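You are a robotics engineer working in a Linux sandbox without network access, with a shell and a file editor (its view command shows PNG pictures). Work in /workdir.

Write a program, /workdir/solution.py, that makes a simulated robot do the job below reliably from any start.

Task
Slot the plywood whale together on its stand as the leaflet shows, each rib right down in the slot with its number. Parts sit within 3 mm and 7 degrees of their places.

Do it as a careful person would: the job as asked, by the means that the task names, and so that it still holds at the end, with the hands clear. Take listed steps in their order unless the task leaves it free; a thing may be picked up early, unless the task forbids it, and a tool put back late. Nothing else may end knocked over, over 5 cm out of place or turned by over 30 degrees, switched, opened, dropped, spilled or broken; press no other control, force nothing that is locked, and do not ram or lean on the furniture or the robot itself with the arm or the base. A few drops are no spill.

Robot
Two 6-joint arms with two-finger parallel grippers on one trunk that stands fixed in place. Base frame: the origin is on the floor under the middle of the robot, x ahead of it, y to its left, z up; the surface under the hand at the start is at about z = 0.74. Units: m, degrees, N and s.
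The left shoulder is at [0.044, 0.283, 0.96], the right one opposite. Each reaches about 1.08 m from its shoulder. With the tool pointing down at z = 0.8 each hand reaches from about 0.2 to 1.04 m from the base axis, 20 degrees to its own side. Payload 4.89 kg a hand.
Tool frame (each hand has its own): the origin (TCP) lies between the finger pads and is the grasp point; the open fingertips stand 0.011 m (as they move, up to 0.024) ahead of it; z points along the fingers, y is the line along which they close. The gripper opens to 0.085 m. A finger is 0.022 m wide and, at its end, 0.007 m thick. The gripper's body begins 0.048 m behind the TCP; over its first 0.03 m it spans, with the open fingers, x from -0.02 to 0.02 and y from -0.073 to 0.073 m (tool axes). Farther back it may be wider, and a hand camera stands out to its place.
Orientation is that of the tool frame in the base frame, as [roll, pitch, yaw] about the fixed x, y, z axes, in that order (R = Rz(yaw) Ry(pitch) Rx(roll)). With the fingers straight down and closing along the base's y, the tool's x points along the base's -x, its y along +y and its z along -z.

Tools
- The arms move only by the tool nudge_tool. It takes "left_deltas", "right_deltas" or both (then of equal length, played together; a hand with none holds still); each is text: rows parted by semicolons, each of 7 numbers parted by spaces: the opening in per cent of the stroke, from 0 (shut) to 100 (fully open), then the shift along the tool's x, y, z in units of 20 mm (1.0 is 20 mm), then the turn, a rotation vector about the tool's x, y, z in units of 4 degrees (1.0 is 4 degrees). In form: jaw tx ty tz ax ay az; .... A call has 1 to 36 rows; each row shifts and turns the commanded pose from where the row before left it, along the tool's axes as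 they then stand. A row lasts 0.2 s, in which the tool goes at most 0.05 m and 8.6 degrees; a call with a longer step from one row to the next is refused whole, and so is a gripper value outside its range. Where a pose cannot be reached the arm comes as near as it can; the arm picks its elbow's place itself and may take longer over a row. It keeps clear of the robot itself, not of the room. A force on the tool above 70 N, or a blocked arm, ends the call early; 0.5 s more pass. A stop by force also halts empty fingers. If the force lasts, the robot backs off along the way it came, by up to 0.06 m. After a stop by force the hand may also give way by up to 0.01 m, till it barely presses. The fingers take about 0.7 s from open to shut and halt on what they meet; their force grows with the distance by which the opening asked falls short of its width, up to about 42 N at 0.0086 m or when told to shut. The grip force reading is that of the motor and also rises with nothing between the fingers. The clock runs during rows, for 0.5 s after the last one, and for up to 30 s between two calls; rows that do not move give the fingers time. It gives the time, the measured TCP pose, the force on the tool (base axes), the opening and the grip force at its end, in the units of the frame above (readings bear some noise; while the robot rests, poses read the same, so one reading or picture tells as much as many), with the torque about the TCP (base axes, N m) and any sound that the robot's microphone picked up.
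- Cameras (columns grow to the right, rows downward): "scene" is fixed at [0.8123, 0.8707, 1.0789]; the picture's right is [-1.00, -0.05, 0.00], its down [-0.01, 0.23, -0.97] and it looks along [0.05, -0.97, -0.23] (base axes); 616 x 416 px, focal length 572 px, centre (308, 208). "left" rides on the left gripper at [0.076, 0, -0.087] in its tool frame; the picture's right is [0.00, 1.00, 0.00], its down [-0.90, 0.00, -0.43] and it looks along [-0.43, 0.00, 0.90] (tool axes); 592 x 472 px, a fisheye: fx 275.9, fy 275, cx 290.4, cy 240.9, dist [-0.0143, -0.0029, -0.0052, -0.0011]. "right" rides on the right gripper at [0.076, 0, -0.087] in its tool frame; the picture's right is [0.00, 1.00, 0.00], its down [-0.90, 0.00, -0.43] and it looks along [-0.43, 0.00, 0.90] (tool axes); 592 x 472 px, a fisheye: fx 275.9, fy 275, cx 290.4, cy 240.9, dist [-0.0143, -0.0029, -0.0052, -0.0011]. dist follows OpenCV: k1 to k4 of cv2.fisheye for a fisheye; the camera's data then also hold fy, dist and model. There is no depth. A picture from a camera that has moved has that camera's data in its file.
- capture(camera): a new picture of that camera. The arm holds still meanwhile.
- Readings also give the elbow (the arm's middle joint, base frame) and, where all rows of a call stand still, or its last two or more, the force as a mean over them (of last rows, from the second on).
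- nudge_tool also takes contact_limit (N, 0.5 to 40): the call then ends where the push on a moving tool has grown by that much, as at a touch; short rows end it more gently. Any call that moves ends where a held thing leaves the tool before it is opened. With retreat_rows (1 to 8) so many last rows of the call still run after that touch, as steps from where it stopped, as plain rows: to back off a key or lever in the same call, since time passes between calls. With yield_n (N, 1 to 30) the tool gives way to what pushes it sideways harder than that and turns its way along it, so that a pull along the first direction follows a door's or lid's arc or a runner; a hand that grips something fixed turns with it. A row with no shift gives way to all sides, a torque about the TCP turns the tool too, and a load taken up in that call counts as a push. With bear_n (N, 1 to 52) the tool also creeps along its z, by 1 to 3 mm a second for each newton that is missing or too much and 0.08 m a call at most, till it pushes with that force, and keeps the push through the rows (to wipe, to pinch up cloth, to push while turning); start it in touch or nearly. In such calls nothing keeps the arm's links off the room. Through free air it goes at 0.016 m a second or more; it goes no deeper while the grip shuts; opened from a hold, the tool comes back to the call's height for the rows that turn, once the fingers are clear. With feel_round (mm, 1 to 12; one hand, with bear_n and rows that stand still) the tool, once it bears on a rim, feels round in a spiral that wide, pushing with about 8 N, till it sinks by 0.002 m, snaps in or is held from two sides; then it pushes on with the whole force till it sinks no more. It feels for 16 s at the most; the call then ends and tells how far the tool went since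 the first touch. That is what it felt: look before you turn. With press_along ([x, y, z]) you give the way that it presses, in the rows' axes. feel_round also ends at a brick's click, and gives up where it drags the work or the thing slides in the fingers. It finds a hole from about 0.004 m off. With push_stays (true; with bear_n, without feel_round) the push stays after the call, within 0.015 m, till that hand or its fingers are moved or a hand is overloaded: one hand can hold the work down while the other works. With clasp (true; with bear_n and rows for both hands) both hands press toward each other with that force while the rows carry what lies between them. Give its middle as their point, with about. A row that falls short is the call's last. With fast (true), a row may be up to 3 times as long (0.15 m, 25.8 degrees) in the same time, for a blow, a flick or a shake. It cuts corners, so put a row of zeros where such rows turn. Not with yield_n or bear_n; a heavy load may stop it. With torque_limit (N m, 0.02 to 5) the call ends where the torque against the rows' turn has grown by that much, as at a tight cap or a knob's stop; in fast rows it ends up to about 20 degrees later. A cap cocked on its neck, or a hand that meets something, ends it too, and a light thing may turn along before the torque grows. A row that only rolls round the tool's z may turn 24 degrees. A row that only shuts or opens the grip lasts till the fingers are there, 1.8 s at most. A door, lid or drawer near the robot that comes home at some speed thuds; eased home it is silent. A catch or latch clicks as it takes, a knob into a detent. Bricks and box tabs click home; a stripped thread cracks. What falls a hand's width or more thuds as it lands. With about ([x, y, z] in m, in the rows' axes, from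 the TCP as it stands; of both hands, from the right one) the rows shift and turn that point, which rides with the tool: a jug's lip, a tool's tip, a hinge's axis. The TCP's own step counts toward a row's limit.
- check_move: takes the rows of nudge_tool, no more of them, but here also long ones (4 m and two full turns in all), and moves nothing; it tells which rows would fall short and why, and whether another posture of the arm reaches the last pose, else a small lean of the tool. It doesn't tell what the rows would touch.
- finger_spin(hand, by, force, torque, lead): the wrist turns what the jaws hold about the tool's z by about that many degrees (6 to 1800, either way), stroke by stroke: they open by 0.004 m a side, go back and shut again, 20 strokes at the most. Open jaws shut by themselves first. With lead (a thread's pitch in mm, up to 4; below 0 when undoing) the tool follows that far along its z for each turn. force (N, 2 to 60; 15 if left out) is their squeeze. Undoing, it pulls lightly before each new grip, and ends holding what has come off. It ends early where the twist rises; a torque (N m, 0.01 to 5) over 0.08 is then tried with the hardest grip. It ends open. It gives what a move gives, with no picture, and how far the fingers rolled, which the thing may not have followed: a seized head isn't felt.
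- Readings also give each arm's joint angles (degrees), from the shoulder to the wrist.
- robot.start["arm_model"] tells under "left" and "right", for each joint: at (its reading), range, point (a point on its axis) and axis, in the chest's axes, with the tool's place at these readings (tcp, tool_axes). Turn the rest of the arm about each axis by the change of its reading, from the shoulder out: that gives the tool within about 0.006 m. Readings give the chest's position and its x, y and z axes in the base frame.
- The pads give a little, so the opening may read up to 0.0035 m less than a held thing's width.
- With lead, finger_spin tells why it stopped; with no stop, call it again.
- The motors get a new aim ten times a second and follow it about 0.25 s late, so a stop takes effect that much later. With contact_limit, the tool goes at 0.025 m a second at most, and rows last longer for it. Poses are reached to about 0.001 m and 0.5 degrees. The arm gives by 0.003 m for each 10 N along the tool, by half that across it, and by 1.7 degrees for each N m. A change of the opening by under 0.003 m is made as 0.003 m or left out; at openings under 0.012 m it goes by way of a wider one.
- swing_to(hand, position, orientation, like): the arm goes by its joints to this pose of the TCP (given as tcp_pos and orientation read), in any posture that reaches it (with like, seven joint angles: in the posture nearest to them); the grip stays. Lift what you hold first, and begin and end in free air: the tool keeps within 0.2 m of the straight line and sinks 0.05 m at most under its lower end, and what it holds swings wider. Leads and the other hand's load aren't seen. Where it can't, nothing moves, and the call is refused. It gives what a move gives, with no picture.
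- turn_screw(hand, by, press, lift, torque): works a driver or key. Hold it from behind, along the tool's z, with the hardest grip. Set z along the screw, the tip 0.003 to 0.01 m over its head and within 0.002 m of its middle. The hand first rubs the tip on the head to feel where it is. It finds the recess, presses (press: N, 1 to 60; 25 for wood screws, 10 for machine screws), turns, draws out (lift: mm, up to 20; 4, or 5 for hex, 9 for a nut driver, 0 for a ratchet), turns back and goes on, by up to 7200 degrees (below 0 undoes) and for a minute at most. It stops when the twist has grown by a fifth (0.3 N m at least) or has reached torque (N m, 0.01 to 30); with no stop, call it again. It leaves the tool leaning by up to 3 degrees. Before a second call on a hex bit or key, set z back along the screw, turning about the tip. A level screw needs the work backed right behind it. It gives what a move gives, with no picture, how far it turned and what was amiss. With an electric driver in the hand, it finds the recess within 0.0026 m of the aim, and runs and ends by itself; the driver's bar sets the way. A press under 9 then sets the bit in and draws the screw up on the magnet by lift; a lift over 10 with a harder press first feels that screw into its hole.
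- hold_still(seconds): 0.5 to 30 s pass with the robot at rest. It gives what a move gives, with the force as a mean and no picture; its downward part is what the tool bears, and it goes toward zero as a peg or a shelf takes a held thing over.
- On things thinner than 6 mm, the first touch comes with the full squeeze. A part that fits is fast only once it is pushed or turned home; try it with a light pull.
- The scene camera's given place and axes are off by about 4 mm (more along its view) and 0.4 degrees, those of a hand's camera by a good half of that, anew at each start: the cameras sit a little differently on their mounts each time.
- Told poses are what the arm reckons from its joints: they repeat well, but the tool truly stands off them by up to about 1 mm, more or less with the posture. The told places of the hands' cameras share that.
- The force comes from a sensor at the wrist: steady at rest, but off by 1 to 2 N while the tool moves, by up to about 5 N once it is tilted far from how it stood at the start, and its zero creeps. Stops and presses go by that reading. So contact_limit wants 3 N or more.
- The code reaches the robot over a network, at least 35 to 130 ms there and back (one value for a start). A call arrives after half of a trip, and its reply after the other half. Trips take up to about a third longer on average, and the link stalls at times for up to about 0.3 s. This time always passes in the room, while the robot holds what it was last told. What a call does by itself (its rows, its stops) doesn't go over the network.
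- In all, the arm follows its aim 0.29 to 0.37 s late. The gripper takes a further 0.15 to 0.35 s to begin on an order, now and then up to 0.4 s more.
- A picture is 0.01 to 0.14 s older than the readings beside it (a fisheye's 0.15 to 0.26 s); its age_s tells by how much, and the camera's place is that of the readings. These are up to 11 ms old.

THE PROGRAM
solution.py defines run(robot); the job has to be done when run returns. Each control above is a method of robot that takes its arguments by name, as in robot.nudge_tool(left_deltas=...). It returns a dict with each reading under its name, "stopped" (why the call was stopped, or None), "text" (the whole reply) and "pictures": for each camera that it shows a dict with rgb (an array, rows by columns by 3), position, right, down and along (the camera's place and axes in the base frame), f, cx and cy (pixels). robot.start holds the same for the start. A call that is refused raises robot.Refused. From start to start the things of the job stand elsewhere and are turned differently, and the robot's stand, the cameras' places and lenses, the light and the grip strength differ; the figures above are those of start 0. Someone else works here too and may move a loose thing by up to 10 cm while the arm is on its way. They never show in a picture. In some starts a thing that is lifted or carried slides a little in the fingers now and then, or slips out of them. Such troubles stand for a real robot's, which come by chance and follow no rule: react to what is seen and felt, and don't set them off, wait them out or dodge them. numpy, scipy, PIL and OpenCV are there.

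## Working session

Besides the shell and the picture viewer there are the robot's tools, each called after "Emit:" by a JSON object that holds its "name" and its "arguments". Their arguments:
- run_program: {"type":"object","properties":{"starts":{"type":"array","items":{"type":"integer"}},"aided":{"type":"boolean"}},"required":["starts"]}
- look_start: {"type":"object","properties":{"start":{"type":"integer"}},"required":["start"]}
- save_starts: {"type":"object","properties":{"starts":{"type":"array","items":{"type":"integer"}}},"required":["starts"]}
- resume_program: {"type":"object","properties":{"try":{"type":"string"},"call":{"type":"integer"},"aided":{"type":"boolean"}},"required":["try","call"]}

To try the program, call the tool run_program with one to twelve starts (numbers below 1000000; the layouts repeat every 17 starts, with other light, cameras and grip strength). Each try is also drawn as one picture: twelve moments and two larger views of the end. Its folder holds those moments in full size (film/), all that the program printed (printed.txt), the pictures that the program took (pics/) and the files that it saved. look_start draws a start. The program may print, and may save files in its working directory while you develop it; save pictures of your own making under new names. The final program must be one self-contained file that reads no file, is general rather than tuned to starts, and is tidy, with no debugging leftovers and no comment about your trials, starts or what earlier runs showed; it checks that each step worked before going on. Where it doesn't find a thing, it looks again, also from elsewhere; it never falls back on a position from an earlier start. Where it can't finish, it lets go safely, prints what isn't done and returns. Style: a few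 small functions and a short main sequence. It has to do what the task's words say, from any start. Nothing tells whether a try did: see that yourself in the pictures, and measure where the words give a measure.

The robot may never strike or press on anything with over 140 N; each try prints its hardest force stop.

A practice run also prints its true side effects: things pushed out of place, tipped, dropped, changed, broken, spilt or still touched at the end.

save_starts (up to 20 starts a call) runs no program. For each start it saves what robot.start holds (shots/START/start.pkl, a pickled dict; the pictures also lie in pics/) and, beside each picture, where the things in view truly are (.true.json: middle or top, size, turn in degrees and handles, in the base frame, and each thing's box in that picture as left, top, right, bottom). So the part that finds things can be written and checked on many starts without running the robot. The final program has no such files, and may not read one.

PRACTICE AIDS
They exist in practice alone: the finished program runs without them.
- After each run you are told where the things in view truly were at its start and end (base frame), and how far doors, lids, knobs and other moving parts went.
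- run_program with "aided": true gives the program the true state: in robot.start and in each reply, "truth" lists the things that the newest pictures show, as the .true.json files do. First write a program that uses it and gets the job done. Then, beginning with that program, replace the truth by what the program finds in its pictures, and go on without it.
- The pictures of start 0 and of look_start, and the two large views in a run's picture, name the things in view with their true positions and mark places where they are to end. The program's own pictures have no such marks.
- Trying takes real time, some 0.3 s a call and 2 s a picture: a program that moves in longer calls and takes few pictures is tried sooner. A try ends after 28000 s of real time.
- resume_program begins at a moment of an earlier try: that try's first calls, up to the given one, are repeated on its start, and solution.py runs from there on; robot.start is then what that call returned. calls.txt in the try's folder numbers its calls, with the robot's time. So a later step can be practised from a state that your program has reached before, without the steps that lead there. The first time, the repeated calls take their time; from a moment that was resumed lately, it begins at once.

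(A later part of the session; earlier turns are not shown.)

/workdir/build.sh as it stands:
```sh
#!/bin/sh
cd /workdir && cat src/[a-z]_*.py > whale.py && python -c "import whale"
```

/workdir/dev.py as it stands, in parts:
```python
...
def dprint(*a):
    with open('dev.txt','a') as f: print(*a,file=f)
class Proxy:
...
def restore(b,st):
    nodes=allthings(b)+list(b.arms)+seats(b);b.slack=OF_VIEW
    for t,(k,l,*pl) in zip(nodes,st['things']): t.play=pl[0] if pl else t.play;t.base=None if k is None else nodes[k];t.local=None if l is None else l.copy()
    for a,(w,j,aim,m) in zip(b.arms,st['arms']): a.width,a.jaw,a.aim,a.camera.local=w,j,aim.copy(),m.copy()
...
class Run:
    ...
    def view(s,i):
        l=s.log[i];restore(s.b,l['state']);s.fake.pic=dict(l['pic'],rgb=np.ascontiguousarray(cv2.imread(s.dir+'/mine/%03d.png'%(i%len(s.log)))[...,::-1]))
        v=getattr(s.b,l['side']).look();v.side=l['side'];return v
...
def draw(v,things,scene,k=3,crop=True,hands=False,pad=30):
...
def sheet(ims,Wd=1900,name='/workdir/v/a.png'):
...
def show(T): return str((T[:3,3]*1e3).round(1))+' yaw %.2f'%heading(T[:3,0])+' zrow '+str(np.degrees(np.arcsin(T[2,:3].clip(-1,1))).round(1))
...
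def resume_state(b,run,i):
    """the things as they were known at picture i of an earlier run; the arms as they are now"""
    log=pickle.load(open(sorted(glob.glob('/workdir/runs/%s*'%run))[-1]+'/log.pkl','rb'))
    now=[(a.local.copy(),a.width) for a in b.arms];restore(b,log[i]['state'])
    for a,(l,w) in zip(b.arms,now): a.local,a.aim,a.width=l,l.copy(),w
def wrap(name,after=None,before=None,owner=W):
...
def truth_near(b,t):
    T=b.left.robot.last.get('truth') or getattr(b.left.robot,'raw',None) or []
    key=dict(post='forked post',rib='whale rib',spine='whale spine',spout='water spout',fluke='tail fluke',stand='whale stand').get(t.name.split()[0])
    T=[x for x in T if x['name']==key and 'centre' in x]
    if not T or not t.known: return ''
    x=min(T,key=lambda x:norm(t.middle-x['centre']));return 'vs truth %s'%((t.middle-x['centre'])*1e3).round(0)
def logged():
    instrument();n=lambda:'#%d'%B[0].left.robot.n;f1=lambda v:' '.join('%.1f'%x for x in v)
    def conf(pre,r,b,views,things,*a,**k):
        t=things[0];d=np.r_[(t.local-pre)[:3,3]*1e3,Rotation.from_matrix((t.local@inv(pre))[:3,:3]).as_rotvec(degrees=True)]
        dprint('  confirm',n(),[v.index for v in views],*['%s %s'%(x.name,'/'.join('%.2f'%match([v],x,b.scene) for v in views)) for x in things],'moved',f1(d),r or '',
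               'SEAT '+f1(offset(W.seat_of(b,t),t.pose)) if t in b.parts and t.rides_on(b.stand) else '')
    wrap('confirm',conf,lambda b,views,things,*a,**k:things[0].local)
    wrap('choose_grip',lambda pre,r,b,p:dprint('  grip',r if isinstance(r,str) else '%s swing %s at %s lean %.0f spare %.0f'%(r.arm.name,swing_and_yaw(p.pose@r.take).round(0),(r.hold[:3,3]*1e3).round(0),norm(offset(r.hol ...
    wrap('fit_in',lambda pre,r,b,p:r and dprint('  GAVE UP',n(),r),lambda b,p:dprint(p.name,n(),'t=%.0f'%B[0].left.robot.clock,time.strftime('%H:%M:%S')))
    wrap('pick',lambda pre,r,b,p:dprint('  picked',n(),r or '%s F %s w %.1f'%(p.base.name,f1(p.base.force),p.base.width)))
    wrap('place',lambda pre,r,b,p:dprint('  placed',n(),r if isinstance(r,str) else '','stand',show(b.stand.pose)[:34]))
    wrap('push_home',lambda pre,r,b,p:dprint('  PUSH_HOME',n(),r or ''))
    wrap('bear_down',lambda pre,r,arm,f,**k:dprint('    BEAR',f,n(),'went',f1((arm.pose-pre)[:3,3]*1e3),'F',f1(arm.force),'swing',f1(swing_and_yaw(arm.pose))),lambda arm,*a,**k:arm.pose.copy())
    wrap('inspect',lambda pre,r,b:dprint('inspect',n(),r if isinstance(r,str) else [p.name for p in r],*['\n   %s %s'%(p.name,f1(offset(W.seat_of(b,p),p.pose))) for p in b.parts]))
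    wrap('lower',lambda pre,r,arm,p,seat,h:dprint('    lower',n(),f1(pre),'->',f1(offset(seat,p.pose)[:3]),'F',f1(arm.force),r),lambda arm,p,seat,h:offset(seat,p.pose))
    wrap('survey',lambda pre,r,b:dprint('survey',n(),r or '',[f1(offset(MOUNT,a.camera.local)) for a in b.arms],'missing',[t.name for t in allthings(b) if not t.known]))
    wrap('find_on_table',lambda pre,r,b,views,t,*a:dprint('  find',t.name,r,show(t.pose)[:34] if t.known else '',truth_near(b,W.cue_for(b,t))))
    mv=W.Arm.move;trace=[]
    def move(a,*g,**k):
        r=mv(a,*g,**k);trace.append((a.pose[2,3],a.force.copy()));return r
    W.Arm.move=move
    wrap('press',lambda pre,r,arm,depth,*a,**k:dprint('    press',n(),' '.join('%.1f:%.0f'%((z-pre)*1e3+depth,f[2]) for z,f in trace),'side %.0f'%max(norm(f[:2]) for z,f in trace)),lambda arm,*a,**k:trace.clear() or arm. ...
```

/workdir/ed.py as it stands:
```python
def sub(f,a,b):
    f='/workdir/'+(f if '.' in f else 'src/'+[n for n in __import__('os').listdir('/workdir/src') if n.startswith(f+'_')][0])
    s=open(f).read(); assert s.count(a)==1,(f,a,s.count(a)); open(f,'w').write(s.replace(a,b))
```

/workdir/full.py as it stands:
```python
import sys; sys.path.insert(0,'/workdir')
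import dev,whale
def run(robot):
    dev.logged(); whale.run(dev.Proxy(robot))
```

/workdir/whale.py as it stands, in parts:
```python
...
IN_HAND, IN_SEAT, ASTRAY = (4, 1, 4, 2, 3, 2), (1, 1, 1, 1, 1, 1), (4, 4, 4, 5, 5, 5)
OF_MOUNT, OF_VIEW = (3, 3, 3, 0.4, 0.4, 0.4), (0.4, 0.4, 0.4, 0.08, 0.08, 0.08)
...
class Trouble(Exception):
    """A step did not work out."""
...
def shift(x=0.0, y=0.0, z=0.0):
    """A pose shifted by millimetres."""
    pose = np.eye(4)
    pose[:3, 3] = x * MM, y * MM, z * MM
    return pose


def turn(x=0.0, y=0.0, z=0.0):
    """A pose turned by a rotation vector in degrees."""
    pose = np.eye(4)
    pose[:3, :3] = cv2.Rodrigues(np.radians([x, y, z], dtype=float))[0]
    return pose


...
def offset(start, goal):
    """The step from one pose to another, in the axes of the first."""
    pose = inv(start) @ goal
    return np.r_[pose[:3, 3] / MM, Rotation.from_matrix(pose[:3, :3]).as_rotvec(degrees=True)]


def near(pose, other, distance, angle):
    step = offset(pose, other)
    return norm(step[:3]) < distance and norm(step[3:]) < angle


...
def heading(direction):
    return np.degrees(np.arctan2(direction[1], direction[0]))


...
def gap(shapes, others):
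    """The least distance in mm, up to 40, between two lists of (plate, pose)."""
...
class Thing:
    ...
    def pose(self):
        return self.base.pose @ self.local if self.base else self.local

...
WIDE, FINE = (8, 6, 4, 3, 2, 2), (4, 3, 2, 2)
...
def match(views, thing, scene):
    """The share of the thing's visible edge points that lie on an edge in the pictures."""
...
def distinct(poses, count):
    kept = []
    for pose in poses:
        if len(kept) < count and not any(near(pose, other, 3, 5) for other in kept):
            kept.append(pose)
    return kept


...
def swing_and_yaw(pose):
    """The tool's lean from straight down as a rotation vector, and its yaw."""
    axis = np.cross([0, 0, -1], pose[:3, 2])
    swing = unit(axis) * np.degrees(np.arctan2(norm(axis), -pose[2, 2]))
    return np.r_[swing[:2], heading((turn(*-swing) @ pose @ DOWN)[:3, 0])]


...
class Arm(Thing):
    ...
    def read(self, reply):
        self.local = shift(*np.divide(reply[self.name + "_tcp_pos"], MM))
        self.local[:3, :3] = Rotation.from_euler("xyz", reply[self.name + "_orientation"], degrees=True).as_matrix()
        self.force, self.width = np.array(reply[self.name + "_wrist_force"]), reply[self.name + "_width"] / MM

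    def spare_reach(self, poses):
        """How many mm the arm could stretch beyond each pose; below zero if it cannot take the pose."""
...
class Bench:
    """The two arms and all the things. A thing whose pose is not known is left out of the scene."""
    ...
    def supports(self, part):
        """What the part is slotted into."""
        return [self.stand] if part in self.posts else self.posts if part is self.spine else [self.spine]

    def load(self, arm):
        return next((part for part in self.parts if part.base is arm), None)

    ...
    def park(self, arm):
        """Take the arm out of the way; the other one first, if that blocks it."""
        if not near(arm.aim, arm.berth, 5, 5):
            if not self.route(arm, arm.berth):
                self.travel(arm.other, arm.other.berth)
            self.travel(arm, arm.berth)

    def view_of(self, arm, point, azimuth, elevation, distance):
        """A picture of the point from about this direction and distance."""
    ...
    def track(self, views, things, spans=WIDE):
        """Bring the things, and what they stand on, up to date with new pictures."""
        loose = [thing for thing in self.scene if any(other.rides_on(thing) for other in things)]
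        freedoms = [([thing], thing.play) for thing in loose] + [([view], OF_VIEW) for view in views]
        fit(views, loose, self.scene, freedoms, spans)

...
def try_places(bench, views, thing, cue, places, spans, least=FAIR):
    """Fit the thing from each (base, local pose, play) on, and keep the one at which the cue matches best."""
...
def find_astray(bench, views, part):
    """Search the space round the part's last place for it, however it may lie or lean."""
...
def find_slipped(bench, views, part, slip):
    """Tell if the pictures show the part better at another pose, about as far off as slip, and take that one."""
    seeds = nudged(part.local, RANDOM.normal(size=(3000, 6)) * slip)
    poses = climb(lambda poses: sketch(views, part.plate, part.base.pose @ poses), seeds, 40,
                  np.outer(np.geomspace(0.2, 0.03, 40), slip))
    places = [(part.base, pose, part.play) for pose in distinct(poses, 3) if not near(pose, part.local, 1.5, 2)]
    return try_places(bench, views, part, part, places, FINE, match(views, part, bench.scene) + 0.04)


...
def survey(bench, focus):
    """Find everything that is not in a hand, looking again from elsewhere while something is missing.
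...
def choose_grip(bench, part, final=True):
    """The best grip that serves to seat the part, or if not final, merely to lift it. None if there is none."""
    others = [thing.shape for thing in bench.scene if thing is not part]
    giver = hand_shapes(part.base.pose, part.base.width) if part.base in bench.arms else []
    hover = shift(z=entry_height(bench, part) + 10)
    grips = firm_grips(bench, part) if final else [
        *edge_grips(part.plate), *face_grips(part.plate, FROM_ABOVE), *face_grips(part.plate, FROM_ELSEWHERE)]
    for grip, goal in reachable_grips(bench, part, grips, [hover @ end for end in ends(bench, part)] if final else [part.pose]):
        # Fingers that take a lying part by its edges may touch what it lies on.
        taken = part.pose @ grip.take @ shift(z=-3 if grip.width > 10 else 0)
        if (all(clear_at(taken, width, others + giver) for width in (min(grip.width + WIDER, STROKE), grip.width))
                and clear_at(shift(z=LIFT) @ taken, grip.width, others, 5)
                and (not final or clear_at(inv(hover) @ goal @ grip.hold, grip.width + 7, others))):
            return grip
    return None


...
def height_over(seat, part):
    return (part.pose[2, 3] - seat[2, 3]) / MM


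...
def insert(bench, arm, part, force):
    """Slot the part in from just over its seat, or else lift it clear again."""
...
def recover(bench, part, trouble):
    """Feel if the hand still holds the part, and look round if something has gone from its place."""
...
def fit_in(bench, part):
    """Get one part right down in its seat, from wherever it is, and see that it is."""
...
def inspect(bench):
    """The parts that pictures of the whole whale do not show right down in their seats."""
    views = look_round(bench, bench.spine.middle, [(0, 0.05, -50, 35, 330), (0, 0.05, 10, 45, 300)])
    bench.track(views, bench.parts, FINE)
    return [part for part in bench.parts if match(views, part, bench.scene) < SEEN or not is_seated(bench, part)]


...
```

```bash
cd /workdir; cat > t3.py <<'E'
from dev import *
R=Run('028_start45');b=R.b
print([(i,l['call'],l['side'][0]) for i,l in enumerate(R.log)][20:48])
V=[R.view(i) for i in range(22,34)];restore(b,R.log[46]['state'])
p=b.posts[1];p.base=None;p.local=None;p.last_seen=np.array([.68,.25,.9]);b.slack=OF_VIEW
for k in range(2):
    p.local=None;t=time.time();ok=find_astray(b,V,p);print(ok,time.time()-t)
    if ok: print(show(p.pose),p.middle,match(V,p,b.scene))
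sheet([draw(v,[p],b.scene,k=3,pad=50) for v in V],Wd=1500)
E
python t3.py
```

```text
[(20, 54, 'l'), (21, 56, 'l'), (22, 65, 'l'), (23, 67, 'l'), (24, 69, 'l'), (25, 72, 'r'), (26, 74, 'r'), (27, 76, 'r'), (28, 78, 'r'), (29, 80, 'r'), (30, 82, 'r'), (31, 85, 'l'), (32, 87, 'l'), (33, 89, 'l'), (34, 91, 'l'), (35, 93, 'l'), (36, 95, 'l'), (37, 98, 'r'), (38, 100, 'r'), (39, 102, 'r'), (40, 104, 'r'), (41, 106, 'r'), (42, 108, 'r'), (43, 111, 'l'), (44, 113, 'l'), (45, 115, 'l'), (46, 117, 'l'), (47, 119, 'l')]
True 5.03412938117981
[596.1 292.6 743.6] yaw 9.06 zrow [ -0.2   4.  -86. ] [0.6  0.27 0.75] 0.74933887
True 3.491396427154541
[596.1 292.6 743.6] yaw 9.04 zrow [ -0.3   4.1 -85.9] [0.6  0.27 0.75] 0.75549936
```

```bash
cd /workdir; cat > t4.py <<'E'
from dev import *
f1=lambda v:' '.join('%.1f'%x for x in v)
for n in sys.argv[1:]:
    R=Run(n);b=R.b;L=R.log;cnt=0;t0=time.time()
    for i in range(1,len(L)):
        if L[i]['who'][-1]=='place' and L[i-1]['side']!=L[i]['side'] and L[i-1]['call']==L[i]['call']-1:
            V=[R.view(i-1),R.view(i)];p=b.load(b.left) or b.load(b.right)
            if p: slip=W.SLIDE;spans=WIDE
            else:
                p=[q for q in b.parts if q.base is q.seat][-1];slip=np.r_[8*p.seat.pose[2,:3],1,1,1];spans=FINE
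            b.track(V,[p,*b.supports(p)],spans);m0=[match([v],p,b.scene) for v in V];l0=p.local;cnt+=1
            if find_slipped(b,V,p,slip): print(n,i,p.name,p.base.name,f1(m0),'->',f1([match([v],p,b.scene) for v in V]),f1(offset(l0,p.local)),flush=True)
    print(n,cnt,time.time()-t0)
E
(python t4.py 028_start36 > o1.txt 2>&1 &  python t4.py 028_start46 028_start55 > o2.txt 2>&1; wait); cat o1.txt o2.txt | cut -c1-250
```

```text
028_start36 25 post 2 left 0.2 0.8 -> 0.8 0.9 -1.0 -16.6 0.3 -0.2 0.2 -3.5
028_start36 55 rib 2 seat 0.6 1.0 -> 1.0 0.9 -1.4 -4.1 -0.2 0.3 -0.2 0.4
028_start36 63 rib 3 seat 0.5 0.8 -> 0.7 0.8 0.3 -2.9 -0.3 0.2 -0.3 -3.1
028_start36 71 rib 4 seat 0.9 0.6 -> 0.9 0.7 -0.0 0.3 -0.3 0.8 0.4 -0.6
028_start36 79 rib 5 seat 0.7 1.0 -> 1.0 0.9 -0.6 -3.3 0.1 -0.1 0.0 -1.1
028_start36 117 rib 10 left 0.7 0.1 -> 0.7 0.2 -0.2 -0.0 0.1 -0.2 0.2 -6.0
028_start36 57 53.72967338562012
028_start46 51 rib 2 seat 0.8 1.0 -> 1.0 1.0 1.1 -3.5 0.0 -0.3 -0.2 0.3
028_start46 59 rib 3 seat 0.7 1.0 -> 1.0 1.0 1.0 -3.6 0.1 -0.4 -0.3 1.2
028_start46 75 rib 5 seat 0.6 1.0 -> 0.9 0.9 -1.0 -3.1 -0.0 0.2 -0.3 -0.9
028_start46 131 fluke right 0.9 0.3 -> 0.9 0.8 0.7 -1.1 1.2 0.5 -1.4 -1.4
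028_start46 135 fluke right 0.8 0.5 -> 0.8 0.8 2.2 -0.9 0.6 0.8 -1.0 1.3
028_start46 51 47.10648536682129
028_start55 51 rib 2 seat 0.5 0.9 -> 1.0 0.9 -0.1 -3.1 -0.2 0.1 0.1 2.5
028_start55 59 rib 3 seat 0.4 0.9 -> 1.0 0.9 -0.4 -3.3 0.1 0.1 -0.0 -0.2
028_start55 113 rib 10 left 0.7 0.2 -> 0.7 0.2 -0.2 0.0 0.1 -0.1 -0.4 2.1
028_start55 131 fluke right 0.3 0.3 -> 1.0 0.8 0.7 -0.3 6.3 -25.5 43.9 6.6
028_start55 45 35.73667287826538
```

```bash
cd /workdir; cat > t5.py <<'E'
from dev import *
f1=lambda v:' '.join('%.2f'%x for x in v)
ims=[]
for n,i in (('028_start36',117),('028_start55',113),('028_start36',55),('028_start46',59)):
    R=Run(n);b=R.b;L=R.log
    V=[R.view(i-1),R.view(i)];p=b.load(b.left) or b.load(b.right)
    if p: slip=W.SLIDE;spans=WIDE
    else:
        p=[q for q in b.parts if q.base is q.seat][-1];slip=np.r_[8*p.seat.pose[2,:3],1,1,1];spans=FINE
    l=p.local
    b.track(V,[p,*b.supports(p)],spans);m0=match(V,p,b.scene);l0=p.local
    ims+=[draw(v,[p],b.scene,k=4,pad=30) for v in V]
    find_slipped(b,V,p,slip);print(n,i,p.name,'%.2f %.2f'%(m0,match(V,p,b.scene)),'tracked',f1(offset(l,l0)),'searched',f1(offset(l,p.local)))
    ims+=[draw(v,[p],b.scene,k=4,pad=30) for v in V[:1]]
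sheet(ims,Wd=1500)
E
python t5.py
```

```text
028_start36 117 rib 10 0.65 0.72 tracked -0.19 -0.05 0.03 -0.07 0.05 0.13 searched -0.41 -0.08 0.16 -0.32 0.19 -5.26
028_start55 113 rib 10 0.64 0.64 tracked 0.24 -0.11 0.02 -0.01 -0.32 0.21 searched 0.24 -0.11 0.02 -0.01 -0.32 0.21
028_start36 55 rib 2 0.82 0.82 tracked 0.42 0.39 -0.41 0.45 0.25 -0.07 searched 0.42 0.39 -0.41 0.45 0.25 -0.07
028_start46 59 rib 3 0.90 0.98 tracked -0.50 0.07 -0.48 -0.49 0.15 0.03 searched 0.53 -3.50 -0.33 -0.89 -0.14 1.37
```

View /workdir/v/a.png

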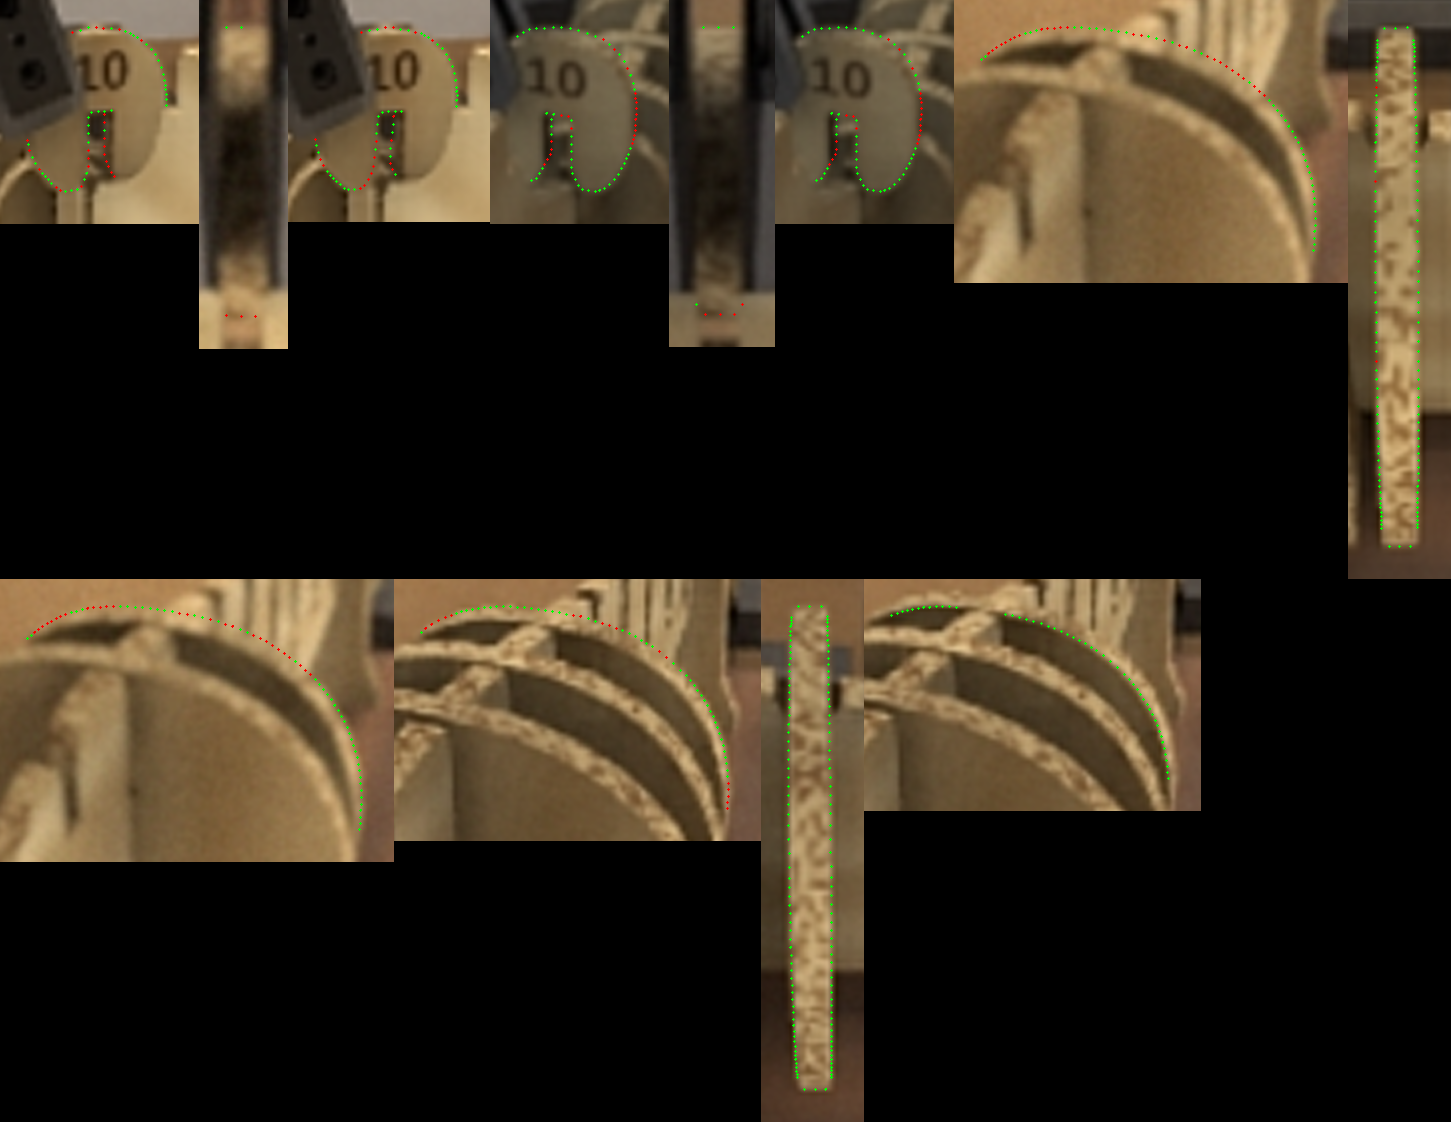

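```bash
cd /workdir; python - <<'E'
from ed import sub
sub('e','''    places = [(part.base, pose, part.play) for pose in distinct(poses, 3) if not near(pose, part.local, 1.5, 2)]
    return try_places(bench, views, part, part, places, FINE, match(views, part, bench.scene) + 0.04)
''','''    others = [thing.shape for thing in bench.scene if thing is not part]
    places = [(part.base, pose, part.play) for pose in distinct(poses, 3)
              if not near(pose, part.local, 1.5, 2) and gap([(part.plate, part.base.pose @ pose)], others) > -1.5]
    return try_places(bench, views, part, part, places, FINE, match(views, part, bench.scene) + 0.12)
''')
s=open('dev.py').read()
s=s.replace("""wrap('choose_grip',lambda pre,r,b,p:dprint('  grip',r if isinstance(r,str) else '%s swing %s at %s lean %.0f spare %.0f'%(r.arm.name,swing_and_yaw(p.pose@r.take).round(0),(r.hold[:3,3]*1e3).round(0),norm(offset(r.hold,r.take)[3:]),r.arm.spare_reach(p.pose@r.take))))""",
"""wrap('choose_grip',lambda pre,r,b,p,final=True:r and dprint('  grip','' if final else 'PROVISIONAL','%s swing %s at %s lean %.0f spare %.0f width %.0f closing %.0f'%(r.arm.name,swing_and_yaw(p.pose@r.take).round(0),(r.hold[:3,3]*1e3).round(0),norm(offset(r.hold,r.take)[3:]),r.arm.spare_reach(p.pose@r.take),r.width,heading(r.hold[:3,1]))))
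    wrap('find_slipped',lambda pre,r,b,v,p,s:r and dprint('  SLIPPED',f1(offset(pre,p.local))),lambda b,v,p,s:p.local)
    wrap('find_astray',lambda pre,r,b,v,p:dprint('  ASTRAY',p.name,r,*([show(p.pose),'match %.2f'%match(v,p,b.scene),truth_near(b,p)] if r else [])))
    wrap('put_down',lambda pre,r,b,p,*a:dprint('  PUT_DOWN',n(),r or show(p.pose)))
    wrap('hold_out',lambda pre,r,b,p:dprint('  HOLD_OUT',n(),r or show(p.pose),swing_and_yaw(p.base.pose).round()))
    wrap('grasp',lambda pre,r,arm,pose,w:r is True or dprint('  GRASP FAILED',n(),r))
    wrap('recover',None,lambda b,p,t:dprint('  RECOVER',n(),t))
    wrap('sweep',lambda pre,r,arm,p,seat,e:dprint('    SWEEP',n(),r or '',' '.join(SW)),lambda *a:SW.clear())""")
s=s.replace("""wrap('bear_down',lambda pre,r,arm,f,**k:dprint(""","""SW=[]
    wrap('bear_down',lambda pre,r,arm,f,*a,**k:SW.append(('|' if k.get('rest')==8 else '')+'%.1f'%height_over(B[0].fluke.seat.pose,B[0].fluke)) if f in (4,10) else dprint(""")
s=s.replace("wrap('survey',lambda pre,r,b:","wrap('survey',lambda pre,r,b,*a:")
s=s.replace("wrap('push_home',lambda pre,r,b,p:dprint('  PUSH_HOME',n(),r or ''))","wrap('push_home',lambda pre,r,b,p:dprint('  PUSH_HOME',n(),r))")
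open('dev.py','w').write(s)
E
./build.sh
for s in 36 46 55; do python - <<E
import pickle
L=pickle.load(open('/workdir/runs/028_start$s/log.pkl','rb'))
import re
c=int(re.search(r'^fluke #(\d+)',open('/workdir/runs/028_start$s/dev.txt').read(),re.M)[1])
print($s,c,[(i,l['call'],l['who'][-2:]) for i,l in enumerate(L) if c-2<=l['call']<=c+4])
E
done
```

```text
36 504 [(126, 503, ['g', 'place']), (127, 504, ['g', 'place']), (128, 507, ['pick', 'view_of'])]
46 437 [(122, 436, ['g', 'place']), (123, 437, ['g', 'place']), (124, 440, ['pick', 'view_of'])]
55 440 [(122, 439, ['g', 'place']), (123, 440, ['g', 'place']), (124, 443, ['pick', 'view_of'])]
```

```bash
cd /workdir; cat > res.py <<'E'
import sys; sys.path.insert(0,'/workdir')
import dev,whale as W
from dev import *
def at(robot,run,call):
    dev.logged();r=Proxy(robot);b=W.Bench(r);L=pickle.load(open(sorted(glob.glob('/workdir/runs/%s*'%run))[-1]+'/log.pkl','rb'))
    resume_state(b,run,max(i for i,l in enumerate(L) if l['call']<=call));return b
def finish(b,parts,look=False):
    try:
        for p in parts: W.fit_in(b,p)
        if look: W.inspect(b)
    except Trouble as e: print('Stopped',e)
    print('clock',b.left.robot.clock,'calls',b.left.robot.n)
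E
cat > solution.py <<'E'
import sys; sys.path.insert(0,'/workdir')
from res import *
def run(robot):
    b=at(robot,'028_start55',440);finish(b,[b.fluke],True)
E
```

```text
(no output)
```

Emit:
{"name": "resume_program", "arguments": {"try": "028_start55", "call": 440, "aided": true}}

```text
start 55: the program ran to its end; ended at 978 s after 59 calls; force stops 0; side effects: none; picture: runs/035_start55/film.png
truly, at the start (base frame, m): whale stand middle [0.85, -0.111, 0.752], turned -107.0 degrees; forked post middle [0.697, 0.222, 0.788], turned 19.0 degrees; forked post middle [0.725, -0.379, 0.788], turned -16.0 degrees; whale spine middle [0.984, -0.109, 0.798], turned -90.0 degrees; whale rib middle [0.847, 0.248, 0.793], turned 19.0 degrees; whale rib middle [0.846, -0.504, 0.791], turned -16.0 degrees; whale rib middle [0.8, -0.39, 0.788], turned -16.0 degrees; whale rib middle [0.808, 0.129, 0.785], turned 19.0 degrees; whale rib middle [0.875, -0.4, 0.782], turned -16.0 degrees; whale rib middle [0.882, 0.146, 0.778], turned 19.0 degrees; whale rib middle [0.772, -0.491, 0.775], turned -16.0 degrees; whale rib middle [0.774, 0.229, 0.771], turned 19.0 degrees; whale rib middle [0.701, -0.466, 0.768], turned -16.0 degrees; whale rib middle [0.721, 0.153, 0.764], turned 19.0 degrees; water spout middle [0.742, 0.09, 0.779], turned 19.0 degrees; tail fluke middle [1.069, -0.42, 0.757], turned 14.0 degrees
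truly, at the end (base frame, m): whale stand middle [0.849, -0.111, 0.752], turned -107.0 degrees; forked post middle [0.875, -0.024, 0.792], turned -107.0 degrees; forked post middle [0.823, -0.198, 0.792], turned -107.0 degrees; whale spine middle [0.844, -0.126, 0.849], turned -107.0 degrees; whale rib middle [0.879, -0.011, 0.839], turned -107.0 degrees; whale rib middle [0.872, -0.036, 0.838], turned 73.0 degrees; whale rib middle [0.864, -0.061, 0.835], turned -107.0 degrees; whale rib middle [0.857, -0.086, 0.832], turned 73.0 degrees; whale rib middle [0.849, -0.111, 0.829], turned -107.0 degrees; whale rib middle [0.842, -0.136, 0.828], turned 73.0 degrees; whale rib middle [0.834, -0.16, 0.828], turned -107.0 degrees; whale rib middle [0.826, -0.185, 0.831], turned -107.0 degrees; whale rib middle [0.819, -0.21, 0.835], turned -107.0 degrees; whale rib middle [0.811, -0.235, 0.842], turned 73.0 degrees; water spout middle [0.887, 0.016, 0.886], turned 73.0 degrees; tail fluke middle [0.792, -0.296, 0.893], turned -107.0 degrees
clock 977.9 calls 59
```

```bash
cd /workdir; cut -c1-200 runs/035_start55/dev.txt
```

```text
fluke #0 t=852 03:03:18
  confirm #3 [0] fluke 0.88 moved 0.6 -0.0 0.6 -0.0 -0.0 -0.0  
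  grip PROVISIONAL right swing [-32. -31. -46.] at [10.  3. 20.] lean 0 spare 12 width 41 closing 120
  confirm #5 [0, 1] fluke 0.89/0.92 moved -0.3 0.0 0.2 -0.0 -0.4 -0.0  
  picked #9 right F -0.5 -0.1 0.9 w 40.7
    lower #12 0.3 -0.2 24.1 -0.1 -0.2 -0.1 -> -0.1 -0.6 0.3 F -0.4 -1.9 1.6 True
  PUT_DOWN #14 [ 786.2 -436.9  763. ] yaw -176.77 zrow [ 0. -0. 90.]
  confirm #16 [2] fluke 0.84 moved -0.8 0.9 -0.7 -0.1 0.2 -0.1  
  grip  right swing [-0.  0.  3.] at [-0.  2. 18.] lean 0 spare 200 width 46 closing -90
  confirm #18 [2, 3] fluke 0.85/0.85 moved 0.1 -0.1 -0.0 -0.0 -0.1 0.0  
  picked #21 right F 1.2 -0.6 -0.3 w 46.4
  confirm #25 [4, 5] fluke 0.93/0.79 spine 0.87/0.91 moved 0.0 0.9 0.1 0.2 -0.1 -0.2  
  confirm #28 [6, 7] fluke 0.95/0.79 spine 0.85/0.91 moved 0.4 0.1 -0.2 -0.2 0.0 -0.1  
    BEAR 20 #31 went 0.3 -0.1 -6.3 F -1.5 -2.4 20.5 swing -6.1 -20.1 -16.9
    SWEEP #41  |15.2 15.1 15.3 15.2 15.1 11.6 2.8 |0.9
    lower #41 -0.1 -0.1 0.9 0.2 0.2 -0.1 -> -0.1 -0.1 0.9 F 0.4 0.5 9.6 True
    press #43 0.7:15 0.8:12 side 0
  placed #49  stand [ 849.  -110.1  751.9] yaw -106.64
  confirm #49 [8, 9] fluke 0.87/0.80 spine 0.85/0.89 moved 0.4 0.4 -0.4 0.5 -0.2 -0.0  SEAT -0.0 0.2 0.4 0.6 0.1 -0.1
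inspect #59 [] 
   post 1 -0.2 -0.3 -0.0 0.0 -0.1 -0.8 
   post 2 -0.2 -0.1 0.0 0.0 -0.4 0.2 
   spine -0.7 -0.3 0.1 -0.5 -0.3 -0.1 
   rib 1 0.3 -0.5 -0.1 0.3 0.1 -0.5 
   rib 2 -0.0 -0.6 -0.1 -0.1 0.4 0.0 
   rib 3 0.3 -0.2 -0.0 0.3 0.3 -0.1 
   rib 4 -0.5 0.3 0.3 -0.3 -0.2 -0.5 
   rib 5 0.7 -0.2 0.1 0.2 0.5 -0.3 
   rib 6 -0.4 0.1 0.2 -0.4 -0.5 -0.4 
   rib 7 0.5 -0.3 0.0 0.1 -0.2 -0.0 
   rib 8 0.4 -0.0 0.1 0.1 0.3 0.2 
   rib 9 0.1 0.0 0.2 0.2 0.4 0.2 
   rib 10 -0.3 -0.0 -0.2 -0.5 0.4 0.3 
   spout -0.2 -0.2 -0.3 -0.3 0.1 0.3 
   fluke 0.5 0.0 0.1 0.5 0.6 -0.1
```

View /workdir/runs/035_start55/film.png

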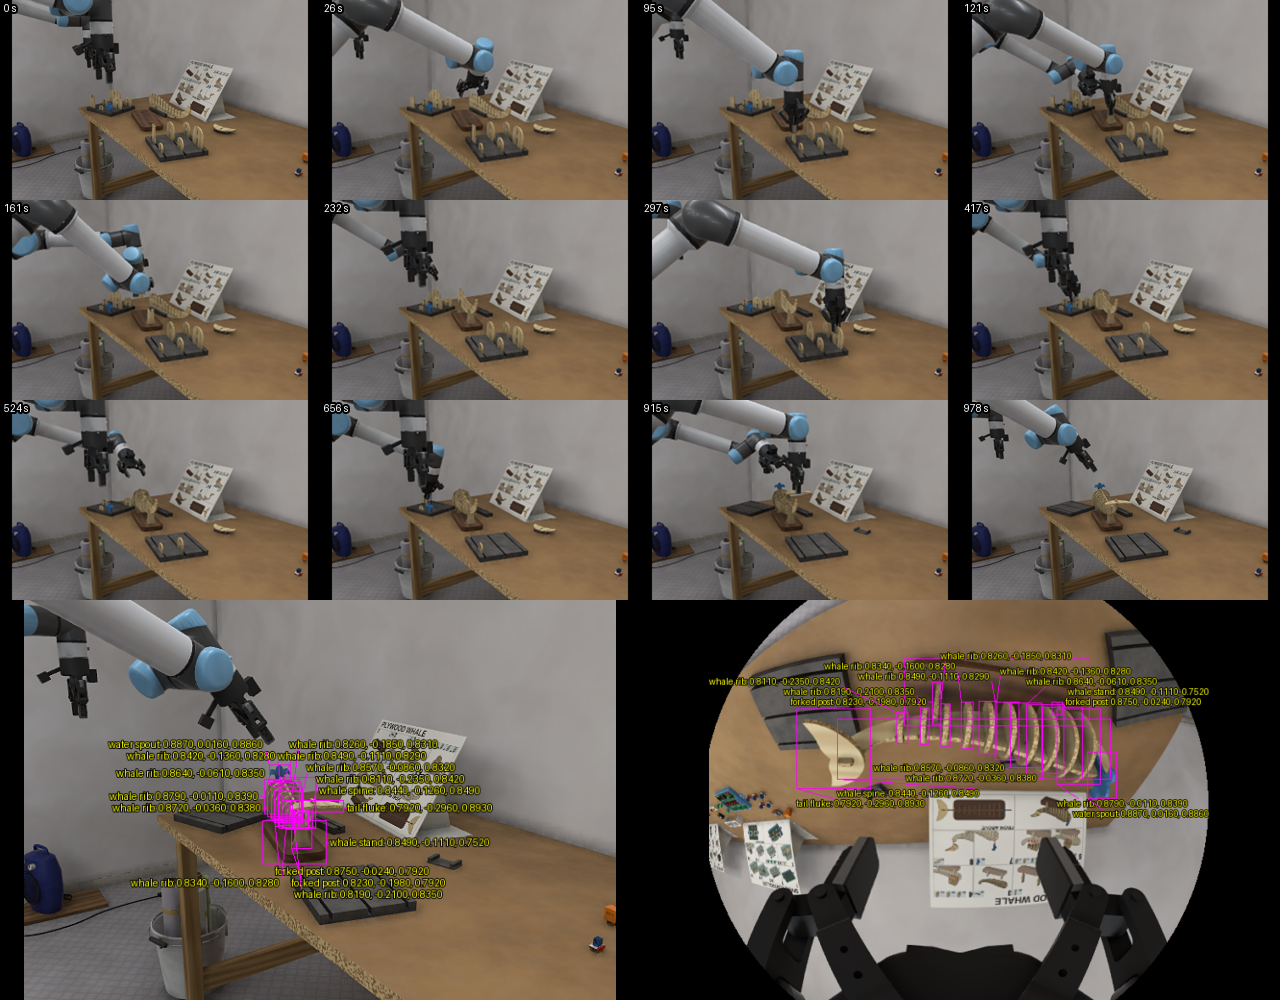

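```bash
cd /workdir; cat > solution.py <<'E'
import sys; sys.path.insert(0,'/workdir')
from res import *
def run(robot):
    b=at(robot,'028_start45',62);p=b.posts[1];b.posts[0].base.local
    p.put(b.left,inv(shift(1,60,0)@turn(x=90)),IN_HAND);b.left.jaw=0
    W.recover(b,p,Trouble('test'));finish(b,[p])
E
```

```text
(no output)
```

Emit:
{"name": "resume_program", "arguments": {"try": "028_start45", "call": 62, "aided": true}}

```text
start 45: the program crashed; ended at 172 s after 16 calls; force stops 0; side effects: none; picture: runs/036_start45/film.png
truly, at the start (base frame, m): whale stand middle [0.76, 0.037, 0.752], turned -73.0 degrees; forked post middle [0.699, 0.37, 0.788], turned 5.0 degrees; forked post middle [0.681, -0.204, 0.788], turned -1.0 degrees; whale spine middle [0.939, 0.107, 0.798], turned -90.0 degrees; whale rib middle [0.851, 0.361, 0.793], turned 5.0 degrees; whale rib middle [0.829, -0.295, 0.791], turned -1.0 degrees; whale rib middle [0.756, -0.195, 0.788], turned -1.0 degrees; whale rib middle [0.785, 0.254, 0.785], turned 5.0 degrees; whale rib middle [0.831, -0.187, 0.782], turned -1.0 degrees; whale rib middle [0.86, 0.253, 0.778], turned 5.0 degrees; whale rib middle [0.754, -0.3, 0.775], turned -1.0 degrees; whale rib middle [0.776, 0.359, 0.771], turned 5.0 degrees; whale rib middle [0.679, -0.294, 0.768], turned -1.0 degrees; whale rib middle [0.706, 0.297, 0.764], turned 5.0 degrees; water spout middle [0.712, 0.231, 0.779], turned 5.0 degrees; tail fluke middle [1.045, -0.169, 0.757], turned 23.0 degrees
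truly, at the end (base frame, m): whale stand middle [0.76, 0.035, 0.752], turned -73.0 degrees; forked post middle [0.6, 0.265, 0.743], turned 0.0 degrees; forked post middle [0.786, -0.052, 0.793], turned -73.0 degrees; whale spine middle [0.939, 0.107, 0.798], turned -90.0 degrees; whale rib middle [0.851, 0.36, 0.793], turned 5.0 degrees; whale rib middle [0.829, -0.295, 0.791], turned -1.0 degrees; whale rib middle [0.756, -0.195, 0.788], turned -1.0 degrees; whale rib middle [0.785, 0.254, 0.785], turned 5.0 degrees; whale rib middle [0.831, -0.187, 0.782], turned -1.0 degrees; whale rib middle [0.861, 0.253, 0.778], turned 5.0 degrees; whale rib middle [0.754, -0.3, 0.775], turned -1.0 degrees; whale rib middle [0.776, 0.359, 0.771], turned 5.0 degrees; whale rib middle [0.679, -0.294, 0.768], turned -1.0 degrees; whale rib middle [0.706, 0.297, 0.764], turned 5.0 degrees; water spout middle [0.712, 0.231, 0.779], turned 5.0 degrees; tail fluke middle [1.045, -0.169, 0.757], turned 23.0 degrees
post 2: test
Traceback (most recent call last):
  File "solution.py", line 6, in run
    W.recover(b,p,Trouble('test'));finish(b,[p])
    ~~~~~~~~~^^^^^^^^^^^^^^^^^^^^^
  File "/workdir/dev.py", line 119, in g
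    try: r=f(*a,**k)
           ~^^^^^^^^
  File "/workdir/whale.py", line 1380, in recover
    survey(bench, part)
    ~~~~~~^^^^^^^^^^^^^
  File "/workdir/dev.py", line 119, in g
    try: r=f(*a,**k)
           ~^^^^^^^^
  File "/workdir/whale.py", line 850, in survey
    views += look_round(bench, (*centre[:2], TABLE + 0.012), CLOSE_UPS)
             ~~~~~~~~~~^^^^^^^^^^^^^^^^^^^^^^^^^^^^^^^^^^^^^^^^^^^^^^^^
  File "/workdir/whale.py", line 831, in look_round
    views += [bench.view_of(arm, np.add(centre, [x, y * arm.sign, 0]), azimuth * arm.sign, elevation, distance)
              ~~~~~~~~~~~~~^^^^^^^^^^^^^^^^^^^^^^^^^^^^^^^^^^^^^^^^^^^^^^^^^^^^^^^^^^^^^^^^^^^^^^^^^^^^^^^^^^^^
  File "/workdir/whale.py", line 639, in view_of
    raise Trouble(f"the {arm.name} hand has no place to look from")
whale.Trouble: the right hand has no place to look from
```

```bash
cd /workdir; cut -c1-200 runs/036_start45/dev.txt
```

```text
  RECOVER #0 test
survey #16 TROUBLE the right hand has no place to look from ['-0.8 1.7 3.4 -0.2 0.2 0.0', '-0.5 0.4 -0.4 -0.2 0.2 0.1'] missing ['post 2']
```

```bash
cd /workdir; python - <<'E'
from ed import sub
sub('e','''    """Pictures of each (x, y, azimuth, elevation, distance) from the centre, mirrored for the right hand."""
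    views = []
    for arm in sorted(bench.arms, key=lambda arm: abs(arm.pose[1, 3])):
        bench.park(arm.other)
        views += [bench.view_of(arm, np.add(centre, [x, y * arm.sign, 0]), azimuth * arm.sign, elevation, distance)
                  for x, y, azimuth, elevation, distance in spots]
    return views
''','''    """Pictures of each (x, y, azimuth, elevation, distance) from the centre and of its mirror image, if to be had."""
    views = []
    for side in sorted(bench.arms, key=lambda arm: abs(arm.pose[1, 3])):
        arm, sign = side if centre[1] * side.sign > -0.15 else side.other, side.sign
        bench.park(arm.other)
        for x, y, azimuth, elevation, distance in spots:
            with contextlib.suppress(Trouble):
                views.append(bench.view_of(arm, np.add(centre, [x, y * sign, 0]), azimuth * sign, elevation, distance))
    return views
''')
E
./build.sh
```

```text
(no output)
```

Emit:
{"name": "resume_program", "arguments": {"try": "028_start45", "call": 62, "aided": true}}

```text
start 45: the program ran to its end; ended at 265 s after 53 calls; force stops 0; side effects: none; picture: runs/037_start45/film.png
truly, at the start (base frame, m): whale stand middle [0.76, 0.037, 0.752], turned -73.0 degrees; forked post middle [0.699, 0.37, 0.788], turned 5.0 degrees; forked post middle [0.681, -0.204, 0.788], turned -1.0 degrees; whale spine middle [0.939, 0.107, 0.798], turned -90.0 degrees; whale rib middle [0.851, 0.361, 0.793], turned 5.0 degrees; whale rib middle [0.829, -0.295, 0.791], turned -1.0 degrees; whale rib middle [0.756, -0.195, 0.788], turned -1.0 degrees; whale rib middle [0.785, 0.254, 0.785], turned 5.0 degrees; whale rib middle [0.831, -0.187, 0.782], turned -1.0 degrees; whale rib middle [0.86, 0.253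, 0.778], turned 5.0 degrees; whale rib middle [0.754, -0.3, 0.775], turned -1.0 degrees; whale rib middle [0.776, 0.359, 0.771], turned 5.0 degrees; whale rib middle [0.679, -0.294, 0.768], turned -1.0 degrees; whale rib middle [0.706, 0.297, 0.764], turned 5.0 degrees; water spout middle [0.712, 0.231, 0.779], turned 5.0 degrees; tail fluke middle [1.045, -0.169, 0.757], turned 23.0 degrees
truly, at the end (base frame, m): whale stand middle [0.76, 0.035, 0.752], turned -73.0 degrees; forked post middle [0.734, 0.122, 0.793], turned -73.0 degrees; forked post middle [0.786, -0.052, 0.792], turned -73.0 degrees; whale spine middle [0.939, 0.107, 0.798], turned -90.0 degrees; whale rib middle [0.851, 0.36, 0.793], turned 5.0 degrees; whale rib middle [0.829, -0.295, 0.791], turned -1.0 degrees; whale rib middle [0.756, -0.195, 0.788], turned -1.0 degrees; whale rib middle [0.785, 0.254, 0.785], turned 5.0 degrees; whale rib middle [0.831, -0.187, 0.782], turned -1.0 degrees; whale rib middle [0.861, 0.253, 0.778], turned 5.0 degrees; whale rib middle [0.754, -0.3, 0.775], turned -1.0 degrees; whale rib middle [0.776, 0.359, 0.771], turned 5.0 degrees; whale rib middle [0.679, -0.294, 0.768], turned -1.0 degrees; whale rib middle [0.706, 0.294, 0.764], turned 5.0 degrees; water spout middle [0.712, 0.231, 0.779], turned 5.0 degrees; tail fluke middle [1.045, -0.169, 0.757], turned 23.0 degrees
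post 2: test
clock 264.4 calls 53
```

```bash
cd /workdir; cut -c1-200 runs/037_start45/dev.txt
```

```text
  RECOVER #0 test
  ASTRAY post 2 True [702.6 340.5 764.4] yaw -84.37 zrow [-49.3  40.7  -0.3] match 0.72 vs truth [ 0. -0.  0.]
  ASTRAY rib 10 True [706.8 287.1 767.4] yaw -83.89 zrow [-19.3  70.7  -1.3] match 0.88 vs truth [-0. -1.  0.]
survey #27  ['-0.7 1.1 3.2 -0.2 0.2 0.0', '-0.3 -0.8 -1.0 -0.5 0.1 0.0'] missing []
post 2 #27 t=191 03:10:14
  confirm #29 [12] post 2 0.77 moved 0.4 -0.2 0.1 -0.8 -0.8 -0.6  
  grip  left swing [48.  3. 95.] at [ 1. 60. -0.] lean 0 spare 198 width 6 closing 90
  confirm #31 [12, 13] post 2 0.76/0.94 moved 0.3 0.1 -0.6 0.4 0.7 0.1  
  picked #35 left F -1.3 1.4 -1.4 w 6.1
  confirm #39 [14, 15] post 2 0.62/0.83 stand 0.78/0.76 moved -1.2 -0.1 0.2 0.0 -0.9 -0.3  
  confirm #42 [16, 17] post 2 0.72/0.93 stand 0.73/0.70 moved -0.2 -0.5 0.4 0.3 -0.1 0.8  
    lower #44 0.3 16.4 0.2 0.3 -0.1 -0.0 -> 0.1 6.0 0.2 F 0.2 0.0 0.1 True
    lower #45 0.1 6.0 0.2 0.3 -0.1 -0.0 -> -0.1 4.0 -0.1 F 0.1 0.0 -0.4 True
    press #49 1.1:-0 -0.1:3 -0.1:7 -0.1:0 side 1
  placed #53  stand [760.4  34.3 752. ] yaw -73.23 zro
  confirm #53 [18, 19] post 2 0.66/0.87 stand 0.75/0.70 moved 0.1 -0.1 -0.2 0.1 -0.1 0.0  SEAT -0.0 -0.2 -0.0 0.2 -0.1 -0.0
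```

```bash
cd /workdir; cp full.py solution.py; cat > rep.py <<'E'
import sys,glob,re
for d in sorted(sum([glob.glob('runs/%s*'%a) for a in sys.argv[1:]],[])):
    print('==',d);cur=''
    for l in open(d+'/dev.txt'):
        m=re.match(r'^(post \d|rib \d+|spine|spout|fluke) #',l)
        if m: cur=m[1]
        if re.search(r'RECOVER|ASTRAY|SLIPPED|GAVE|PUSH|HOLD_OUT|FAILED|SWEEP|DROP|^survey.*(TROUBLE|missing \[.+\])|^inspect.*\[.+\]|STOPPED(?!.*sank and)',l): print('  ',cur,'|',l.strip()[:int(__import__('os').environ.get('W',150))])
E
```

```text
(no output)
```

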